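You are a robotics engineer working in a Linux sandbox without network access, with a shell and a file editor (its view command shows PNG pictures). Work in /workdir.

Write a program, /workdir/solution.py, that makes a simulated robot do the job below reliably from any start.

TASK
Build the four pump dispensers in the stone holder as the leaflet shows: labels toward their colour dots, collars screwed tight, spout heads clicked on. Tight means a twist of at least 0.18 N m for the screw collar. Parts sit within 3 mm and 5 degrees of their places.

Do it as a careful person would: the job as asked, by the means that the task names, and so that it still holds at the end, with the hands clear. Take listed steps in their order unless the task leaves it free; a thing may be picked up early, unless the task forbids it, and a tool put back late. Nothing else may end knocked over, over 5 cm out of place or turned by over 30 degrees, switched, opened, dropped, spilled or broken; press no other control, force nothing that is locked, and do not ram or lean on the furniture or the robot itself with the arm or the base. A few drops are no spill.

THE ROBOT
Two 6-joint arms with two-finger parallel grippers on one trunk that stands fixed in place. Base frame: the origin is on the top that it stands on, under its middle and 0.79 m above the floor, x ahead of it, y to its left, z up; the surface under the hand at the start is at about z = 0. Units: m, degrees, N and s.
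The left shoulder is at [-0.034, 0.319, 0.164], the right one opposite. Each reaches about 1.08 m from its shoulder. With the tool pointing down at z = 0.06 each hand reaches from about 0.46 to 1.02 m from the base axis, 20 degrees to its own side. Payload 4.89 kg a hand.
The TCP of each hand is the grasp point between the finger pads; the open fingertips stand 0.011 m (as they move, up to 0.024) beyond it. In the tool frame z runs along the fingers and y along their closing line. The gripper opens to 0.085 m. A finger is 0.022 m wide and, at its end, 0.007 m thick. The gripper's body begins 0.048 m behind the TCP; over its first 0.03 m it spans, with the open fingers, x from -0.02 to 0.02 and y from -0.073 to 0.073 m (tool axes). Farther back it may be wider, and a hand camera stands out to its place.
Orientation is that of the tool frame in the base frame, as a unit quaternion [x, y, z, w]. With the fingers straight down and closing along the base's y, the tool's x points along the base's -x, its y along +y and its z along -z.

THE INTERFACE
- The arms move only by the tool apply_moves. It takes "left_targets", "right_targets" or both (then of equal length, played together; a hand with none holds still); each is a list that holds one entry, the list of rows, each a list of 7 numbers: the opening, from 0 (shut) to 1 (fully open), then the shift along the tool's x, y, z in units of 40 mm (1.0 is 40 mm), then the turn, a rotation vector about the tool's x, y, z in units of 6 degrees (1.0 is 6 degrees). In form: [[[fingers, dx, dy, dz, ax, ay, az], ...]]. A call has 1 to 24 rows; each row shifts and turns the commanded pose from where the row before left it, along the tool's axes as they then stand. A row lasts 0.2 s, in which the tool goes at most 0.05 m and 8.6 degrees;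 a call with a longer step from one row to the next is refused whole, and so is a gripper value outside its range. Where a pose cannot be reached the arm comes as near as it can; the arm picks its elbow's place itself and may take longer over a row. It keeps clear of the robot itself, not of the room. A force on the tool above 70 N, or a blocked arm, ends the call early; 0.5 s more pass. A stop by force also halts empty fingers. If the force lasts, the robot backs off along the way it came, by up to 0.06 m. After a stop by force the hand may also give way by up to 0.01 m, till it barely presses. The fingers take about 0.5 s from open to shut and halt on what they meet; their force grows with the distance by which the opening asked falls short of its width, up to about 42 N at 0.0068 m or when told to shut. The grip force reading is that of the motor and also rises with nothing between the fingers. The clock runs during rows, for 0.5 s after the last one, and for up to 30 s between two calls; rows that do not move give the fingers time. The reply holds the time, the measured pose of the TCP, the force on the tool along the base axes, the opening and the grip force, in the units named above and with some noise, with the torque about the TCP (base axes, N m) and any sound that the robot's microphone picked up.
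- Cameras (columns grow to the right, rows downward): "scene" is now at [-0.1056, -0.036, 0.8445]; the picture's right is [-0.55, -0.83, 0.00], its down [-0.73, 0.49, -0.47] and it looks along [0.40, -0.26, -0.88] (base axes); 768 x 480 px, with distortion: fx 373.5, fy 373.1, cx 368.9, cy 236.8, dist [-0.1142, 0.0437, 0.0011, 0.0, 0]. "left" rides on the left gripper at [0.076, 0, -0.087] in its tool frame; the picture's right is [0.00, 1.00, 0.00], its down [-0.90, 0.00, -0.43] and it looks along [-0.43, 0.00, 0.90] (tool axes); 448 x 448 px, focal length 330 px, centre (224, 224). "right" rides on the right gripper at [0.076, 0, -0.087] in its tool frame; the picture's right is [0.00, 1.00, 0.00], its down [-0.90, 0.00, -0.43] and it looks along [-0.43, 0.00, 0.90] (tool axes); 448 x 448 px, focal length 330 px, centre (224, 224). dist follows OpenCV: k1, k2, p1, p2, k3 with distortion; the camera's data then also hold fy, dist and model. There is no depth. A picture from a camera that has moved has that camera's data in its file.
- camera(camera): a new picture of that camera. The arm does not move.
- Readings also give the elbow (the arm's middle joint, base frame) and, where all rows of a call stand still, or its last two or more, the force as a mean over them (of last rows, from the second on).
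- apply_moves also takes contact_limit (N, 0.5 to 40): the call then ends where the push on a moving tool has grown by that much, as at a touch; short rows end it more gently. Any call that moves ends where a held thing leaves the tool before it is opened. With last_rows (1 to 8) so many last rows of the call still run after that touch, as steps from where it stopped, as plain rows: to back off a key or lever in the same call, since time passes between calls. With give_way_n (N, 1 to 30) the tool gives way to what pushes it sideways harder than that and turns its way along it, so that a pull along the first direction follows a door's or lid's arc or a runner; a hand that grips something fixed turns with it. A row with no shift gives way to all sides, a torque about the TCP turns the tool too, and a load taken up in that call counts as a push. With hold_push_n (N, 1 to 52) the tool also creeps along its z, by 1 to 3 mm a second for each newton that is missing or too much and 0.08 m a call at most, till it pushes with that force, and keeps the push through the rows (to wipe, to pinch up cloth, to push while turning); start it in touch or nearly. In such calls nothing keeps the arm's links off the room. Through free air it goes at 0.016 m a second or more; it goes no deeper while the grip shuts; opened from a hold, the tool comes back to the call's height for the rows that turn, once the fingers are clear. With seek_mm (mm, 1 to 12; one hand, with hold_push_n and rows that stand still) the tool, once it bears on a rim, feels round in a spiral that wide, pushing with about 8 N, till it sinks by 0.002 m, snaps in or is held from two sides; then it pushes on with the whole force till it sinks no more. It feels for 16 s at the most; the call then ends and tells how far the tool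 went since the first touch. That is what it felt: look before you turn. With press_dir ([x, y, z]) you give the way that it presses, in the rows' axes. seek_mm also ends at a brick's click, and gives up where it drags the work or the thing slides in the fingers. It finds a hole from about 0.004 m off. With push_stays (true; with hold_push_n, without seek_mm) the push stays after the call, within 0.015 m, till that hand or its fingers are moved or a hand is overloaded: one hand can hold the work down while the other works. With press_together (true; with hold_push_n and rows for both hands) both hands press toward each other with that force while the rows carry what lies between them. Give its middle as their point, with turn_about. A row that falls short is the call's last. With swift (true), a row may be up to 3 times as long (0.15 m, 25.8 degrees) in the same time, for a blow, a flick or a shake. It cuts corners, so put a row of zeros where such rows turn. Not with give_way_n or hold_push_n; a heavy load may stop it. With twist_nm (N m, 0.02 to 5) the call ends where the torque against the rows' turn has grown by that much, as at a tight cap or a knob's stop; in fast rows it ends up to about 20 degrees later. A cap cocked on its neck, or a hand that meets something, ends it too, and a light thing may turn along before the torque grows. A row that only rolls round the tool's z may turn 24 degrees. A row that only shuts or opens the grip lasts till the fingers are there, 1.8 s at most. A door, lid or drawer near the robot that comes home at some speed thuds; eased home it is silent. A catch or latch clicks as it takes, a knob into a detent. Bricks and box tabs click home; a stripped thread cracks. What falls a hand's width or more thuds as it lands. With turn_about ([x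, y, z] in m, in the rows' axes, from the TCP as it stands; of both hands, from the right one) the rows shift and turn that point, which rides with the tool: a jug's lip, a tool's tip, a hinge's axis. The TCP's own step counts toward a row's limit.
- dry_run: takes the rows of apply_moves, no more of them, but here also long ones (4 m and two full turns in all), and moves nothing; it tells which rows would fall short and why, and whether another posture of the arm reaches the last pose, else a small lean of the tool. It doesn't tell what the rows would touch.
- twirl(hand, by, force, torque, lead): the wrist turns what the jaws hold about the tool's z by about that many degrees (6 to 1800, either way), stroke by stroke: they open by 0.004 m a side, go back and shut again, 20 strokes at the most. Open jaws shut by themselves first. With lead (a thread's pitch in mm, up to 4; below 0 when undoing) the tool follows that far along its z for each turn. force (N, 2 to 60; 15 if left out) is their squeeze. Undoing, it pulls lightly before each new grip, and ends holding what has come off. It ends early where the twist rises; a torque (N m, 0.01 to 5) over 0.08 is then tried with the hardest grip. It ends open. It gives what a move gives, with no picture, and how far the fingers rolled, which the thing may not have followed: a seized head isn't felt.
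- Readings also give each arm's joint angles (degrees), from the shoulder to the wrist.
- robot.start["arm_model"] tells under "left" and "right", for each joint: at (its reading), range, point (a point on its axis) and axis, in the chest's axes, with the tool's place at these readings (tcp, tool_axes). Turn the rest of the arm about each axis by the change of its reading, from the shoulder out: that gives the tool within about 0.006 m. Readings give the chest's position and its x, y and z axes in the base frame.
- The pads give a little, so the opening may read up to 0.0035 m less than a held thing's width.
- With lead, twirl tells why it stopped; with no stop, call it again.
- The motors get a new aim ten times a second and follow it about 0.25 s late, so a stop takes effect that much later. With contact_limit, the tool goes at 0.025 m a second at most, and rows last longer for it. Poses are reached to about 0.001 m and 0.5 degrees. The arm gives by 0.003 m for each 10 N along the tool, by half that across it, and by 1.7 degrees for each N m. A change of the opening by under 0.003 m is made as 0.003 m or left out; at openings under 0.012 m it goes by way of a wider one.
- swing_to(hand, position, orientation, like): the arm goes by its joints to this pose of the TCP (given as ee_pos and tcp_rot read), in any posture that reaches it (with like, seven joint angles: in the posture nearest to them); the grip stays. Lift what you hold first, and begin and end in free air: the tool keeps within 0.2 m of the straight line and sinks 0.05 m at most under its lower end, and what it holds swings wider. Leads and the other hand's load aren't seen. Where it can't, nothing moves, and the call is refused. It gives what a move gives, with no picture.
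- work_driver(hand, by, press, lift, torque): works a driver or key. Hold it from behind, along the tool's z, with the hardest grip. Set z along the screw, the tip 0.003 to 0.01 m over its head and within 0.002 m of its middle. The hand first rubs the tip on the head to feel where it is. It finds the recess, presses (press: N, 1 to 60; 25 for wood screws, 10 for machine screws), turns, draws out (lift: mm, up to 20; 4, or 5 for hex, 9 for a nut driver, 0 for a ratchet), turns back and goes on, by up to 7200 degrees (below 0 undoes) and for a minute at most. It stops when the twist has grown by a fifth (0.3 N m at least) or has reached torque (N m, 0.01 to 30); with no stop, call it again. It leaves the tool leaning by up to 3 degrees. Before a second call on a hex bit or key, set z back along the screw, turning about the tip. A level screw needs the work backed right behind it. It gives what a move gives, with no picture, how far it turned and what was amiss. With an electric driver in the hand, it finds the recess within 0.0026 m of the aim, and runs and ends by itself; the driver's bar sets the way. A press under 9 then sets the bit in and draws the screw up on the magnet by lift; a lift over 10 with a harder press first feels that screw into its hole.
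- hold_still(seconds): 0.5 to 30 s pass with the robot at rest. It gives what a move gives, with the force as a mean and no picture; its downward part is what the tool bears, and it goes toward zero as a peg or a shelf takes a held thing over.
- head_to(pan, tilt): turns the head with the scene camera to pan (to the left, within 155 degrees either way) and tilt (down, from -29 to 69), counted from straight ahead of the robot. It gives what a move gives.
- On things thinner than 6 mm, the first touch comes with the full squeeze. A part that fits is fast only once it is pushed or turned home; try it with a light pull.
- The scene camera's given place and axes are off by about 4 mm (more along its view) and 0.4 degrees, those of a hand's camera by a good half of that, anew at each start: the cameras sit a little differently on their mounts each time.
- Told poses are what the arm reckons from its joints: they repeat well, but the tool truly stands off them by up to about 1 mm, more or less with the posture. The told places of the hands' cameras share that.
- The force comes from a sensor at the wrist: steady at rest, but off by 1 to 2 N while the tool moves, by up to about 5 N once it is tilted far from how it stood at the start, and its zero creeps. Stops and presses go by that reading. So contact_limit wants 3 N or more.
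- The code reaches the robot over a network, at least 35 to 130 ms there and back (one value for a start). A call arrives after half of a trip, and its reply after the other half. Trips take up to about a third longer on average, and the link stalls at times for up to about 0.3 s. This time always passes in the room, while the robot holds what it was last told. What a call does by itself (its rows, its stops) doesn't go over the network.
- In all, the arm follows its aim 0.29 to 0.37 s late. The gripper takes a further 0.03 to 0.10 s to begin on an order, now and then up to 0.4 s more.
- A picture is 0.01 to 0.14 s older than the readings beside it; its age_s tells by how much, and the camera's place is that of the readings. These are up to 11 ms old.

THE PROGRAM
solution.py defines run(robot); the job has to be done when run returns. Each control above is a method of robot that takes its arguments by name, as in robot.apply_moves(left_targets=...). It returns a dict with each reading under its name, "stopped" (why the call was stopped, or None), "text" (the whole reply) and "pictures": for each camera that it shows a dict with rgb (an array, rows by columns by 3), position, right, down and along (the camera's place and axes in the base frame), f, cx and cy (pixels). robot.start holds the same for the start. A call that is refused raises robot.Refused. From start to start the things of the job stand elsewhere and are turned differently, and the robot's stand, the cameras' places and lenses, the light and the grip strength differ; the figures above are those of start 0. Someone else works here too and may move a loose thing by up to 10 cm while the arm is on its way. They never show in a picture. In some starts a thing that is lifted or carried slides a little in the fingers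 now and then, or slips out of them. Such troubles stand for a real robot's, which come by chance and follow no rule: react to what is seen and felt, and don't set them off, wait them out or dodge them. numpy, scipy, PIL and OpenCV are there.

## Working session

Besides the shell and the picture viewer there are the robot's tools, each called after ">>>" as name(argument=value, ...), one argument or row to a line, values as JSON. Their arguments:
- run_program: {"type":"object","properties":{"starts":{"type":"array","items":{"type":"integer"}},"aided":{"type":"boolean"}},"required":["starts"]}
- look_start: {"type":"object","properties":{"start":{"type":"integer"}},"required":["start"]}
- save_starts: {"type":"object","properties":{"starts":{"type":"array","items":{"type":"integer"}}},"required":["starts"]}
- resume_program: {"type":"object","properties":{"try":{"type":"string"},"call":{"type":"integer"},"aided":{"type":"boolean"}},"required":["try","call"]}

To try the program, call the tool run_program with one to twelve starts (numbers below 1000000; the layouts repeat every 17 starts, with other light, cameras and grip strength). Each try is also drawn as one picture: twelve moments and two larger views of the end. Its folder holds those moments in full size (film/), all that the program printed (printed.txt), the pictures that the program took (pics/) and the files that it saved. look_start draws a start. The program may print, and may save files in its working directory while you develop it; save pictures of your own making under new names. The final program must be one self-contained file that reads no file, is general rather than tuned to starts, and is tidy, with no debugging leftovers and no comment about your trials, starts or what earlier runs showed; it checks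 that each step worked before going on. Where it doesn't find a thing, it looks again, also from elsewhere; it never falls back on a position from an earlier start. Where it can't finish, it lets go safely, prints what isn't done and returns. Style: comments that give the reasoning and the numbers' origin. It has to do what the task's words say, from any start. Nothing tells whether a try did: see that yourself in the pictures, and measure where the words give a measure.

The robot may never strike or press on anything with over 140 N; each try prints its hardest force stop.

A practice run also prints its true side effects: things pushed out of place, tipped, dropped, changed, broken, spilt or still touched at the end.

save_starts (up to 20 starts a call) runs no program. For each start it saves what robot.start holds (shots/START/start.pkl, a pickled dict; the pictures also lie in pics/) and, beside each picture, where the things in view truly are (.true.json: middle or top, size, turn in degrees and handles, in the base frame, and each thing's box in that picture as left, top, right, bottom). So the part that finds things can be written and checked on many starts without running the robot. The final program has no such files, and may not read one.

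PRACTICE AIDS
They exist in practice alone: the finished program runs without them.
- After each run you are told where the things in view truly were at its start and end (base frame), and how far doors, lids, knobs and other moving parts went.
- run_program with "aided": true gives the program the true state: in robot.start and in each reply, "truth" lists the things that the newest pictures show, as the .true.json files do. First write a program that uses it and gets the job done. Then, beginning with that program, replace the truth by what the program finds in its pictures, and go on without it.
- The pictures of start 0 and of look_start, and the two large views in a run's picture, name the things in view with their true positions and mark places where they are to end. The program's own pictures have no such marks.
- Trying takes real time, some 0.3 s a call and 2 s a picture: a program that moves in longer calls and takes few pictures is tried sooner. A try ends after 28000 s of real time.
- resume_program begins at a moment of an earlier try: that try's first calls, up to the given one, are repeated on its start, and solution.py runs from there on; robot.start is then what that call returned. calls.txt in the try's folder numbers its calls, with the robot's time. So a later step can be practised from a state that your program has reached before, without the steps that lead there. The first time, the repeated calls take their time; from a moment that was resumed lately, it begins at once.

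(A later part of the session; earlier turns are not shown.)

```bash
cd /workdir; ls; wc -l src/*.py; cat src/a_geometry.py src/b_room.py
```

```text
dev
pics
runs
shots
solution.py
src
src_v1
start0
tmp
  147 src/a_geometry.py
  196 src/b_room.py
  155 src/c_things.py
  364 src/d_eyes.py
  154 src/e_job.py
  238 src/f_steps.py
 1254 total
import copy
import functools

import numpy as np
import cv2
from scipy.ndimage import maximum_filter, minimum_filter
from scipy.spatial.transform import Rotation

UP = np.array([0.0, 0.0, 1.0])


class Trouble(Exception):
    """A step did not work out as it should."""


def turn(axis, degrees):
    """Rotation matrices about "x", "y" or "z", one for each of the angles."""
    i, j = {"x": (1, 2), "y": (2, 0), "z": (0, 1)}[axis]
    angle = np.radians(degrees)
    m = np.zeros(np.shape(angle) + (3, 3))
    m[..., 3 - i - j, 3 - i - j] = 1
    m[..., i, i] = m[..., j, j] = np.cos(angle)
    m[..., j, i] = np.sin(angle)
    m[..., i, j] = -m[..., j, i]
    return m


def wrap(degrees, period=360):
    return (degrees + period / 2) % period - period / 2


def bearing(v):
    return np.degrees(np.arctan2(v[..., 1], v[..., 0]))


def unit(v):
    return v / np.maximum(np.linalg.norm(v, axis=-1, keepdims=True), 1e-12)


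def transposed(m):
    return np.swapaxes(m, -1, -2)


def apply(m, v):
    return (m @ np.asarray(v, float)[..., None])[..., 0]


def grid(*axes):
    """All combinations of the given values, as one flat array for each axis."""
    return [a.ravel() for a in np.meshgrid(*axes, indexing="ij")]


# ---------------------------------------------------------------------------------------------
# The arms. Lengths and joint ranges are those of robot.start["arm_model"]. The left arm is the
# mirror image of the right one. Joints: base, shoulder, elbow and three of the wrist (degrees).
# ---------------------------------------------------------------------------------------------
SHOULDER = np.array([0.06, -0.42, 0.164])   # where the right arm's first two axes cross
UPPER_ARM, FOREARM, WRIST, TOOL = 0.425, 0.392, 0.100, 0.242
UPPER_SIDE, FORE_SIDE, WRIST_SIDE = 0.138, 0.007, 0.134   # offsets from the arm's plane
# The joint ranges, less a few degrees. The elbow and the second wrist joint also stay off their
# straight positions, where small steps of the tool would ask for large ones of the joints.
JOINT_MIN = np.array([-166, -92, 12, -60, 25, -171])
JOINT_MAX = np.array([166, 108, 160, 268, 155, 171])
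DOWN = np.diag([-1.0, 1.0, -1.0])
MIRROR = {"right": np.eye(3), "left": np.diag([1.0, -1.0, 1.0])}


def pointing(heading, lean=0.0):
    """The tool pointing down with its camera toward heading; with lean the wrist falls back,
    away from the camera's side. The fingers always close along a level line."""
    return turn("z", heading - 180.0) @ DOWN @ turn("y", lean)


def forward(hand, q):
    """The corners of the arm from the shoulder to the TCP, and the tool's axes."""
    q = np.asarray(q, float)
    side = np.array([0.0, 1.0, 0.0])
    pitch = turn("y", q[..., 1] + q[..., 2] - q[..., 3])
    axes = pitch @ turn("x", 90 - q[..., 4]) @ DOWN @ turn("z", q[..., 5])
    elbow = UPPER_ARM * turn("y", q[..., 1])[..., 2]
    wrist = elbow + FOREARM * turn("y", q[..., 1] + q[..., 2])[..., 2]
    centre = wrist + WRIST_SIDE * side + WRIST * pitch[..., 0]
    corners = np.stack([0 * elbow, 0 * elbow + UPPER_SIDE * side, elbow + UPPER_SIDE * side,
                        elbow + FORE_SIDE * side, wrist + FORE_SIDE * side,
                        wrist + WRIST_SIDE * side, centre, centre + TOOL * axes[..., 2]], -2)
    base, m = turn("z", q[..., 0]), MIRROR[hand]
    return (corners @ transposed(base) + SHOULDER) @ m, m @ base @ axes @ m


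def inverse(hand, p, axes):
    """The elbow-up joint angles for these tool poses; NaN where there are none."""
    m = MIRROR[hand]
    p, axes = np.asarray(p, float) @ m, m @ axes @ m
    centre = p - TOOL * axes[..., 2] - SHOULDER
    with np.errstate(invalid="ignore", divide="ignore"):
        q0 = bearing(centre) - np.degrees(np.arcsin(WRIST_SIDE / np.hypot(centre[..., 0], centre[..., 1])))
        back = turn("z", -q0)
        centre, axes = apply(back, centre), back @ axes
        roll = np.degrees(np.arcsin(axes[..., 1, 2]))
        pitch = np.degrees(np.arctan2(-axes[..., 0, 2], -axes[..., 2, 2]))
        q5 = bearing((transposed(turn("y", pitch) @ turn("x", roll) @ DOWN) @ axes)[..., 0])
        wrist = centre - WRIST * turn("y", pitch)[..., 0]
        bend = np.arccos((wrist[..., 0] ** 2 + wrist[..., 2] ** 2 - UPPER_ARM ** 2 - FOREARM ** 2)
                         / (2 * UPPER_ARM * FOREARM))
    q1 = np.degrees(np.arctan2(wrist[..., 0], wrist[..., 2])
                    - np.arctan2(FOREARM * np.sin(bend), UPPER_ARM + FOREARM * np.cos(bend)))
    q2 = np.degrees(bend)
    return np.stack([wrap(q0), q1, q2, wrap(q1 + q2 - pitch - 104) + 104, 90 - roll, q5], -1)


def fingertip(width):
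    """How far the fingertips stand beyond the TCP: they swing on 60 mm links, from the given
    0.011 m when open to 0.024 m when nearly shut."""
    return np.sqrt(0.060 ** 2 - (width / 2 - 0.005) ** 2) - 0.0358


def hand_balls(width):
    """Balls (x, y, z, radius; tool frame) that cover a hand: the two fingers first."""
    tip, half = fingertip(width), width / 2
    finger = [(x, half + 0.004, tip - 0.004, 0.004) for x in (-0.007, 0, 0.007)]
    finger += [(x, half + 0.006, tip - 0.015, 0.006) for x in (-0.005, 0.005)]
    finger += [(0, half + 0.010, tip - 0.030, 0.011), (0, half + 0.016, tip - 0.048, 0.017)]
    knuckle = [(0, 0.042 + half / 3, -0.066, 0.020), (0, 0.022, -0.070, 0.022)]
    mirrored = lambda balls: balls + [(x, -y, z, r) for x, y, z, r in balls]
    body = [(0, 0, -0.100, 0.040), (0, 0, -0.135, 0.040), (-0.040, 0, -0.095, 0.026),
            (0.050, 0, -0.110, 0.015), (0.082, 0, -0.100, 0.024)]   # the last: bracket and camera
    return np.array(mirrored(finger) + mirrored(knuckle) + body)


FINGER_BALLS = 14
# Balls along the links: from corner, to corner, radius, places between the two corners.
LINKS = [(0, 1, 0.062, (0.5, 0.96)),                        # shoulder housing
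         (1, 2, 0.063, (-0.047,)),                          # its heel, 0.02 m past the axis
         (1, 2, 0.055, np.linspace(0.1, 0.9, 8)),           # upper arm
         (2, 3, 0.064, (0, 0.5, 1)),                        # elbow
         (3, 4, 0.045, np.linspace(0.12, 0.9, 9)),          # forearm
         (4, 5, 0.048, (0, 0.5, 1)), (5, 6, 0.048, (-0.2, 0.5, 1)), (6, 7, 0.045, (-0.1, 0.17, 0.33))]
LINK_OF_BALL = np.array([k for k, link in enumerate(LINKS) for _ in link[3]])
LINK_RADII = np.array([LINKS[k][2] for k in LINK_OF_BALL])
LINK_WEIGHTS = np.array([(1 - t) * np.eye(8)[a] + t * np.eye(8)[b] for a, b, _, ts in LINKS for t in ts])


def robot_balls(hand, q, tool_balls):
    """Centres (for each posture) and radii of the balls that cover an arm and its hand."""
    corners, axes = forward(hand, q)
    at_tool = corners[..., 7:, :] + tool_balls[:, :3] @ transposed(axes)
    return np.concatenate([LINK_WEIGHTS @ corners, at_tool], -2), np.append(LINK_RADII, tool_balls[:, 3])


# ---------------------------------------------------------------------------------------------
# The room, as far as the arms must keep off it, and paths through it.
# ---------------------------------------------------------------------------------------------
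def block(middle, half_x, half_y, top, yaw=0.0, corner=0.0, bottom=-1.0):
    """An upright prism with rounded corners."""
    return (middle[0], middle[1], np.cos(np.radians(yaw)), np.sin(np.radians(yaw)),
            half_x, half_y, corner, bottom, top)


def post(middle, radius, top, bottom=-1.0):
    return block(middle, radius, radius, top, corner=radius, bottom=bottom)


def distances(points, blocks):
    """Signed distance from each point to the nearest of the blocks."""
    if not len(blocks):
        return np.ones(points.shape[:-1])
    x, y, c, s, half_x, half_y, corner, bottom, top = np.array(blocks, np.float32).T
    points = points.astype(np.float32)
    dx, dy, z = points[..., :1] - x, points[..., 1:2] - y, points[..., 2:]
    a, b = abs(c * dx + s * dy) - half_x + corner, abs(c * dy - s * dx) - half_y + corner
    outside = lambda a, b: (np.sqrt(np.maximum(a, 0) ** 2 + np.maximum(b, 0) ** 2)
                            + np.minimum(np.maximum(a, b), 0))
    return outside(outside(a, b) - corner, np.maximum(bottom - z, z - top)).min(-1)


def gaps(centres, radii, other_centres, other_radii):
    """The narrowest gap between two sets of balls."""
    squares = ((centres ** 2).sum(-1)[..., None] + (other_centres ** 2).sum(-1)[..., None, :]
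               - 2 * centres @ transposed(other_centres))
    return (np.sqrt(np.maximum(squares, 0)) - radii[:, None] - other_radii).min((-1, -2))


# The far side of the bench holds the leaflet, which leans back from x = 0.47 m, and other
# people's bottles, up to 0.27 m high; the wall comes at 0.69 m. All of it is taken as one stair.
BACKDROP = [block((x + 1, 0), 1, 3, top) for x, top in
            ((0.475, 0.06), (0.505, 0.21), (0.550, 0.285), (0.660, 2.0))]
CLUTTER = 0.055   # trays, the rack, a brush, a pack of wipes: only fingers go lower than this
CEILING = 0.115   # no loose part is higher, wherever somebody may have put it since we looked
# Out of the other arm's way: the left arm over its own side, the right one upright and turned back.
PARKED = {"left": np.array([-8.0, -20, 110, 90, 90, 0]), "right": np.array([160.0, 5, 25, 30, 90, 0])}
OTHER = {"left": "right", "right": "left"}


class Room:
    def __init__(self, scene_camera):
        # The robot refuses to come nearer than about 0.1 m to the axis of a base.
        self.bases = {hand: [post(SHOULDER @ m, 0.100, 0.12), post(SHOULDER @ m, 0.088, 0.245)]
                      for hand, m in MIRROR.items()}
        self.fixed = BACKDROP + [post((0, 0), 0.055, 0.17)]
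        for t in np.linspace(0, 1, 6):   # the mast, up to the scene camera
            p = (1 - t) * np.array([-0.02, 0, 0.22]) + t * scene_camera
            self.fixed.append(post(p, 0.05 + 0.02 * t, p[2] + 0.08, p[2] - 0.08))
        self.random = np.random.default_rng(0)

    def leeway(self, hand, q, tool_balls, blocks, other_q, close):
        """By how much (m) each posture clears everything, beyond the margins; below 0 it is out.
        In close work the fingers may come down between things; otherwise all stays above them."""
        shape, q = np.shape(q)[:-1], np.reshape(q, (-1, 6))
        with np.errstate(invalid="ignore"):
            valid = np.all((q >= JOINT_MIN) & (q <= JOINT_MAX), -1)
        result, q = np.full(len(q), -1.0), q[valid]
        centres, radii = robot_balls(hand, q, tool_balls)
        link = np.append(LINK_OF_BALL, np.full(len(tool_balls), len(LINKS)))
        finger = np.isin(np.arange(len(link)), len(LINK_OF_BALL) + np.arange(FINGER_BALLS))
        shoulder, upper, fore, wrist, tool = link < 2, link < 3, link == 4, link > 4, link == len(LINKS)
        margin = np.where(shoulder, 0.003, np.where(finger, 0.0015, 0.006) if close else 0.012)
        floor = np.where(shoulder | (finger & close), -1, CLUTTER if close else CEILING)
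        other = robot_balls(OTHER[hand], other_q, hand_balls(0.085))
        # With the wrist over the base's own offset circle, the base would have to whip round.
        corners = forward(hand, q)[0]
        off_axis = np.linalg.norm((corners[:, 6] - corners[:, 0])[:, :2], axis=-1)
        result[valid] = np.min([
            (distances(centres, blocks) - radii - margin).min(-1),
            (distances(centres, self.fixed + self.bases[OTHER[hand]]) - radii - 0.003).min(-1),
            (distances(centres[:, wrist], self.bases[hand]) - radii[wrist] - 0.003).min(-1),
            (centres[..., 2] - radii - floor).min(-1),
            gaps(centres, radii, *other) - 0.025,
            gaps(centres[:, wrist], radii[wrist], centres[:, upper], radii[upper]) - 0.022,
            gaps(centres[:, tool], radii[tool], centres[:, fore], radii[fore]) - 0.010,
            off_axis - 0.160], 0)
        return result.reshape(shape)

    def path(self, hand, start, goal, tool_balls, blocks, other_q):
        """Postures from start to goal with clear joint-linear moves between them, or None."""
        leeway = lambda q: self.leeway(hand, q, tool_balls, blocks, other_q, False)
        # An arm that stands a little too near something may still leave.
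        allowed = max(min(leeway(start), 0) - 0.002, -0.05)
        length = lambda a, b: np.abs((b - a) * [0.8, 0.8, 0.5, 0.3, 0.3, 0.1]).sum(-1)

        def clear(a, b):
            way = np.linspace(a, b, int(length(a, b) / 1.2) + 2)   # steps of about 0.02 m
            need = allowed * np.clip(1 - length(start, way) / 15, 0, 1) - 0.002
            return all((leeway(way[part]) >= need[part]).all() for part in (np.s_[::5], np.s_[:]))

        if clear(start, goal):
            return [start, goal]
        # The shoulder housing turns with the base: what stands in its way bars every path.
        housing = robot_balls(hand, np.linspace(start, goal, 60), tool_balls)[0][:, LINK_OF_BALL.searchsorted(1) - 1]
        if (distances(housing, blocks) < LINK_RADII[0]).any():
            return None
        # Try random stops on the way, the least roundabout first, and stops with the arm drawn in.
        vias = start + self.random.uniform(-0.1, 1.1, (300, 1)) * (goal - start)
        change = self.random.normal(0, 1, (300, 3)) * [12, 25, 35] * self.random.uniform(0.2, 1, (300, 1))
        vias[:, :3] += change
        vias[:, 3] += change[:, 1] + change[:, 2]   # keeps the tool's lean
        vias[:, 5] = start[5] + self.random.uniform(0, 1, 300) * (goal[5] - start[5])
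        vias = vias[leeway(vias) > 0.005]
        vias = list(vias[np.argsort(length(start, vias) + length(vias, goal))])
        drawn_in = [np.array([q[0], -24, 54, 30, 90, 0]) for q in (start, goal)]
        from_start, to_goal = [], []
        for batch in (vias[:12], drawn_in, vias[12:60]):
            pairs = []
            for via in batch:
                first, last = clear(start, via), clear(via, goal)
                if first and last:
                    return [start, via, goal]
                pairs += [(via, b) for b in to_goal if first] + [(a, via) for a in from_start if last]
                from_start += [via] * first
                to_goal += [via] * last
            pairs.sort(key=lambda w: length(start, w[0]) + length(*w) + length(w[1], goal))
            for a, b in pairs[:40]:
                if clear(a, b):
                    return [start, a, b, goal]
        return None


class Arm:
    """One arm: its readings and its simple moves."""
    FULL = 0.085   # the gripper's widest opening

    def __init__(self, robot, hand):
        self.robot, self.hand = robot, hand
        self.opening = self.FULL   # as last asked
        self.load = None           # the thing in the fingers, in the tool's frame
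        self.read(robot.start)

    def read(self, reply):
        reading = lambda name: np.array(reply[f"{self.hand}_{name}"], float)
        self.p, self.axes = reading("ee_pos"), Rotation.from_quat(reading("tcp_rot")).as_matrix()
        self.q = np.delete(reading("joint angles"), 2)   # the third of the seven is a dummy
        self.width, self.force, self.torque = float(reading("gripper_width")), reading("wrist_force"), reading("moment")
        self.reply = reply
        return reply

    def rows(self, points, axes, opening=None):
        """Rows that lead from the measured pose through these poses."""
        points, axes = np.vstack([self.p, points]), np.concatenate([[self.axes], axes])
        back = transposed(axes[:-1])
        shifts = apply(back, np.diff(points, axis=0)) / 0.04
        turns = Rotation.from_matrix(back @ axes[1:]).as_rotvec(degrees=True) / 6
        fingers = np.full(len(shifts), (self.opening if opening is None else opening) / self.FULL)
        return np.column_stack([fingers, shifts, turns]).tolist()

    def still(self, count=1, opening=None):
        return [[(self.opening if opening is None else opening) / self.FULL] + [0.0] * 6] * count

    def play(self, rows, **options):
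        self.opening = rows[-1][0] * self.FULL
        return self.read(self.robot.apply_moves(**{f"{self.hand}_targets": [rows]}, **options))

    def grip(self, opening):
        self.play(self.still(1, opening))
        return self.width

    def line(self, p, axes=None, step=0.035, opening=None, rest=0, **options):
        """Goes straight to a pose; tells whether the move was stopped."""
        axes = self.axes if axes is None else axes
        swing = Rotation.from_matrix(self.axes.T @ axes).as_rotvec()
        count = int(max(np.linalg.norm(p - self.p) / step, np.degrees(np.linalg.norm(swing)) / 7.5)) + 1
        t = np.arange(1, count + 1)[:, None] / count
        rows = self.rows(self.p + t * (p - self.p), self.axes @ Rotation.from_rotvec(t * swing).as_matrix(), opening)
        rows += self.still(rest, opening)
        return any(self.play(rows[i:i + 24], **options)["stopped"] for i in range(0, len(rows), 24))

    def follow(self, path, opening=None):
        """Follows joint-linear moves by rows of at most 0.04 m and 7.5 degrees; tells whether
        the move was stopped."""
        way = np.concatenate([np.linspace(a, b, 100) for a, b in zip(path, path[1:])])
        corners, axes = forward(self.hand, way)
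        shift = np.linalg.norm(np.diff(corners[:, 7], axis=0), axis=-1)
        swing = np.degrees(Rotation.from_matrix(transposed(axes[:-1]) @ axes[1:]).magnitude())
        done = np.append(0, np.cumsum(np.maximum(shift / 0.04, swing / 7.5) + 1e-6))
        marks = np.linspace(0, done[-1], int(done[-1]) + 2)[1:]
        corners, axes = forward(self.hand, np.column_stack([np.interp(marks, done, q) for q in way.T]))
        for i in range(0, len(marks), 24):
            if self.play(self.rows(corners[i:i + 24, 7], axes[i:i + 24], opening))["stopped"]:
                return True
        return False

    def swing(self, q):
        corners, axes = forward(self.hand, q)
        self.read(self.robot.swing_to(hand=self.hand, position=corners[7].tolist(), like=np.insert(q, 2, 0).tolist(),
                                      orientation=Rotation.from_matrix(axes).as_quat().tolist()))
```

```bash
cd /workdir; cat src/c_things.py
```

```text
# ---------------------------------------------------------------------------------------------
# The parts of the set, as measured in close pictures (m). Each has its origin in the middle of
# its foot, z up, and its front (dots, label, spout) toward its own -y.
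# ---------------------------------------------------------------------------------------------
POCKET_X = (-0.102, -0.034, 0.034, 0.102)
POCKET_FLOOR, HOLDER_TOP, DOT_Y = 0.010, 0.032, -0.033
HEIGHT = {"holder": HOLDER_TOP, "bottle": 0.093, "pump": 0.102, "collar": 0.017, "head": 0.020}
# Height of a part's foot over the bottle's foot when it is home.
HOME = {"bottle": 0.0, "pump": 0.023, "collar": 0.081, "head": 0.1125}
STEPS = ("bottle", "pump", "collar", "head")   # the leaflet's order
ROUND = ("pump", "collar")
# Width between the pads, opening to come down with, and the height over the part's foot that the
# pads stay above: a bottle is held by its upper body, a pump by the boss over its flange.
GRIP = {"bottle": (0.044, 0.060, 0.048), "pump": (0.0135, 0.034, 0.0735),
        "collar": (0.030, 0.046, 0.003), "head": (0.020, 0.036, 0.003)}
TRAY = 0.006                                   # height of a tray's floor
AXIS = (0, 0)


def ring(radius, z, middle=AXIS):
    """A circle on a level face: a hole's rim or a dot."""
    return post(middle, radius, z, z), "t"


# Each shape is a list of blocks, with those of their edges that show in a picture:
# t the top rim, o only so much of it as is outline, b the bottom rim, s the outline of the sides.
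SHAPES = {
    "holder": [(block(AXIS, 0.140, 0.043, HOLDER_TOP, 0, 0.005, 0), "t")]
              + [(block((x, 0), 0.0246, 0.0246, HOLDER_TOP, 0, 0.008, HOLDER_TOP), "t") for x in POCKET_X]
              + [ring(0.0058, HOLDER_TOP, (x, DOT_Y)) for x in POCKET_X],
    "bottle": [(block(AXIS, 0.0218, 0.0218, 0.074, 0, 0.0058, 0), "bs"),
               (block(AXIS, 0.0211, 0.0211, 0.076, 0, 0.007, 0.074), "o"),
               (post(AXIS, 0.0111, 0.093, 0.076), "t"), ring(0.0089, 0.093)],
    "pump": [(post(AXIS, 0.0025, 0.036, 0), "bs"), (post(AXIS, 0.005, 0.0455, 0.036), ""),        # tube, cone
             (post(AXIS, 0.0074, 0.0693, 0.0455), "bs"), (post(AXIS, 0.0116, 0.072, 0.0693), "tb"),   # body, flange
             (post(AXIS, 0.0067, 0.0826, 0.072), "os"),                                           # boss
             (post(AXIS, 0.004, 0.100, 0.0826), "s"), (post(AXIS, 0.0033, 0.1017, 0.100), "o")],  # stem
    "collar": [(post(AXIS, 0.0151, 0.0142, 0), "bs"), (post(AXIS, 0.01425, 0.017, 0.0142), "t"),
               ring(0.0073, 0.017), ring(0.012, 0)],
    "head": [(post(AXIS, 0.0099, 0.019, 0.001), "s"), (post(AXIS, 0.0091, 0.020, 0.019), "t"),
             (post(AXIS, 0.0091, 0.001, 0), "b"), ring(0.0045, 0),
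             (block((0, -0.0197), 0.0036, 0.0102, 0.018, 0, 0.001, 0.0135), "obs")],
    # The light grey sides of the two open finger pads, in the tool's frame.
    "pads": [(block((0.011, y), 0.00005, 0.00255, 0.0078, 0, 0, -0.0263), "tbs") for y in (-0.04685, 0.04685)]}
# Balls (x, y, z, radius) that cover a part that is carried or lies on its side.
BALLS = {"bottle": [(x, y, z, 0.019) for x in (-0.008, 0.008) for y in (-0.008, 0.008) for z in (0.019, 0.05)],
         "pump": [(0, 0, z, r) for z, r in ((0.003, 0.003), (0.014, 0.005), (0.028, 0.006), (0.045, 0.009), (0.065, 0.012))],
         "collar": [(0, 0, 0.015, 0.017)],
         "head": [(0, 0, 0.012, 0.012), (0, -0.022, 0.014, 0.009)]}


def hand_shape(width):
    """What the hand's camera sees of the fingers, in the tool's frame."""
    tip, half, shape = fingertip(width), width / 2, []
    for side in (-1, 1):
        shape += [(block((0, side * (half + 0.0037)), 0.011, 0.0037, tip - 0.001, 0, 0, tip - 0.0375), ""),
                  (block((0, side * (half + 0.011)), 0.007, 0.004, tip - 0.009, 0, 0, tip - 0.040), ""),
                  (block((0, side * (half + 0.030)), 0.014, 0.026, tip - 0.039, 0, 0, -0.080), "")]
    return shape + [(block(AXIS, 0.020, 0.040, -0.054, 0, 0, -0.080), "")]


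class Thing:
    def __init__(self, kind, p, yaw=0.0, axes=None):
        self.kind, self.p = kind, np.array(p, float)
        self.axes = turn("z", yaw) if axes is None else axes
        self.colour = None              # of a bottle
        self.faced = kind != "bottle"   # whether we know which side is its front
        self.shape = SHAPES.get(kind)
        self.barred = ()                # headings at which the fingers met something beside it
        self.score = 0.0                # the share of its edges that the pictures showed

    @property
    def yaw(self):
        return bearing(self.axes[:, 0])

    @property
    def upright(self):
        return self.axes[2, 2] > 0.9

    @property
    def lying(self):
        return abs(self.axes[2, 2]) < 0.9

    @property
    def direction(self):
        """The bearing of its axis if it lies, else its yaw."""
        return bearing(self.axes[:, 2]) if self.lying else self.yaw

    @property
    def floor(self):
        """The height of its lowest point."""
        corners = np.vstack([outline(b)[0] + z * UP for b, _ in SHAPES[self.kind] for z in b[7:]])
        return self.p[2] + (corners @ self.axes[2]).min()

    @property
    def middle(self):
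        return self.at(0, 0, HEIGHT.get(self.kind, 0) / 2)

    def at(self, x, y, z):
        return self.p + self.axes @ (x, y, z)

    def moved(self, p, axes):
        """A copy of this thing in another pose."""
        other = copy.copy(self)
        other.p, other.axes = np.array(p, float), axes
        return other

    def turned(self, swing, shift=0.0):
        """A copy, turned about its middle and shifted."""
        return self.moved(self.middle + shift + swing @ (self.p - self.middle), swing @ self.axes)

    def carried_by(self, p, axes):
        """From a tool's frame to the room."""
        return self.moved(p + axes @ self.p, axes @ self.axes)

    def seen_from(self, p, axes):
        """From the room to a tool's frame."""
        return self.moved(axes.T @ (self.p - p), axes.T @ self.axes)

    def depth(self, points):
        """How deep these points lie inside it; below 0 outside."""
        return -distances((points - self.p) @ self.axes, [b for b, _ in self.shape if b[8] > b[7]])

    def overlaps(self, other):
        """Whether the two would stand in one another."""
        return other.depth(np.array([self.middle, self.at(0, 0, 0.85 * HEIGHT[self.kind])])).max() > -0.005

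    def blocks(self):
        """The room that it takes."""
        if not self.upright:
            balls = [(self.at(x, y, z), r) for x, y, z, r in BALLS[self.kind]]
            return [post(p, r, p[2] + r) for p, r in balls]
        return [block(self.at(x, y, 0), half_x, half_y, self.p[2] + top, self.yaw, corner, self.p[2] + bottom)
                for (x, y, _, _, half_x, half_y, corner, bottom, top), _ in self.shape if top > bottom]


def rest_poses(kind, fallen=False):
    """The ways in which a thing stands, or may lie after a fall, with its middle over the origin.
    Its floor is put halfway between the bench and a tray."""
    # Tilt, turn about its own axis, height of its middle, and the turn after which it looks the same.
    ways = {"holder": [(0, 0, 0.013, 360)],
            "bottle": [(0, 0, 0.0465, 90), (90, 0, 0.022, 360)],
            "pump": [(0, 0, 0.057, 1), (82.5, 0, 0.009, 360), (104, 0, 0.0165, 360)],   # on its tube or its stem
            "collar": [(0, 0, 0.0085, 1), (180, 0, 0.0085, 1), (90, 0, 0.015, 180)],
            "head": [(0, 0, 0.010, 360), (180, 0, 0.010, 360), (90, 78, 0.010, 360), (90, -78, 0.010, 360)]}[kind]
    poses = []
    for tilt, roll, height, span in ways[1:] if fallen else ways[:1]:
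        for yaw in np.arange(0, span, 4 if kind == "holder" else 5 if kind == "pump" else 10):
            axes = turn("z", yaw) @ turn("x", tilt) @ turn("z", roll)
            poses.append(Thing(kind, (height + TRAY / 2) * UP - HEIGHT[kind] / 2 * axes[:, 2], axes=axes))
            if kind == "pump" and not fallen:   # the rack hides its tube
                poses[-1].shape = SHAPES[kind][2:]
    return poses
```

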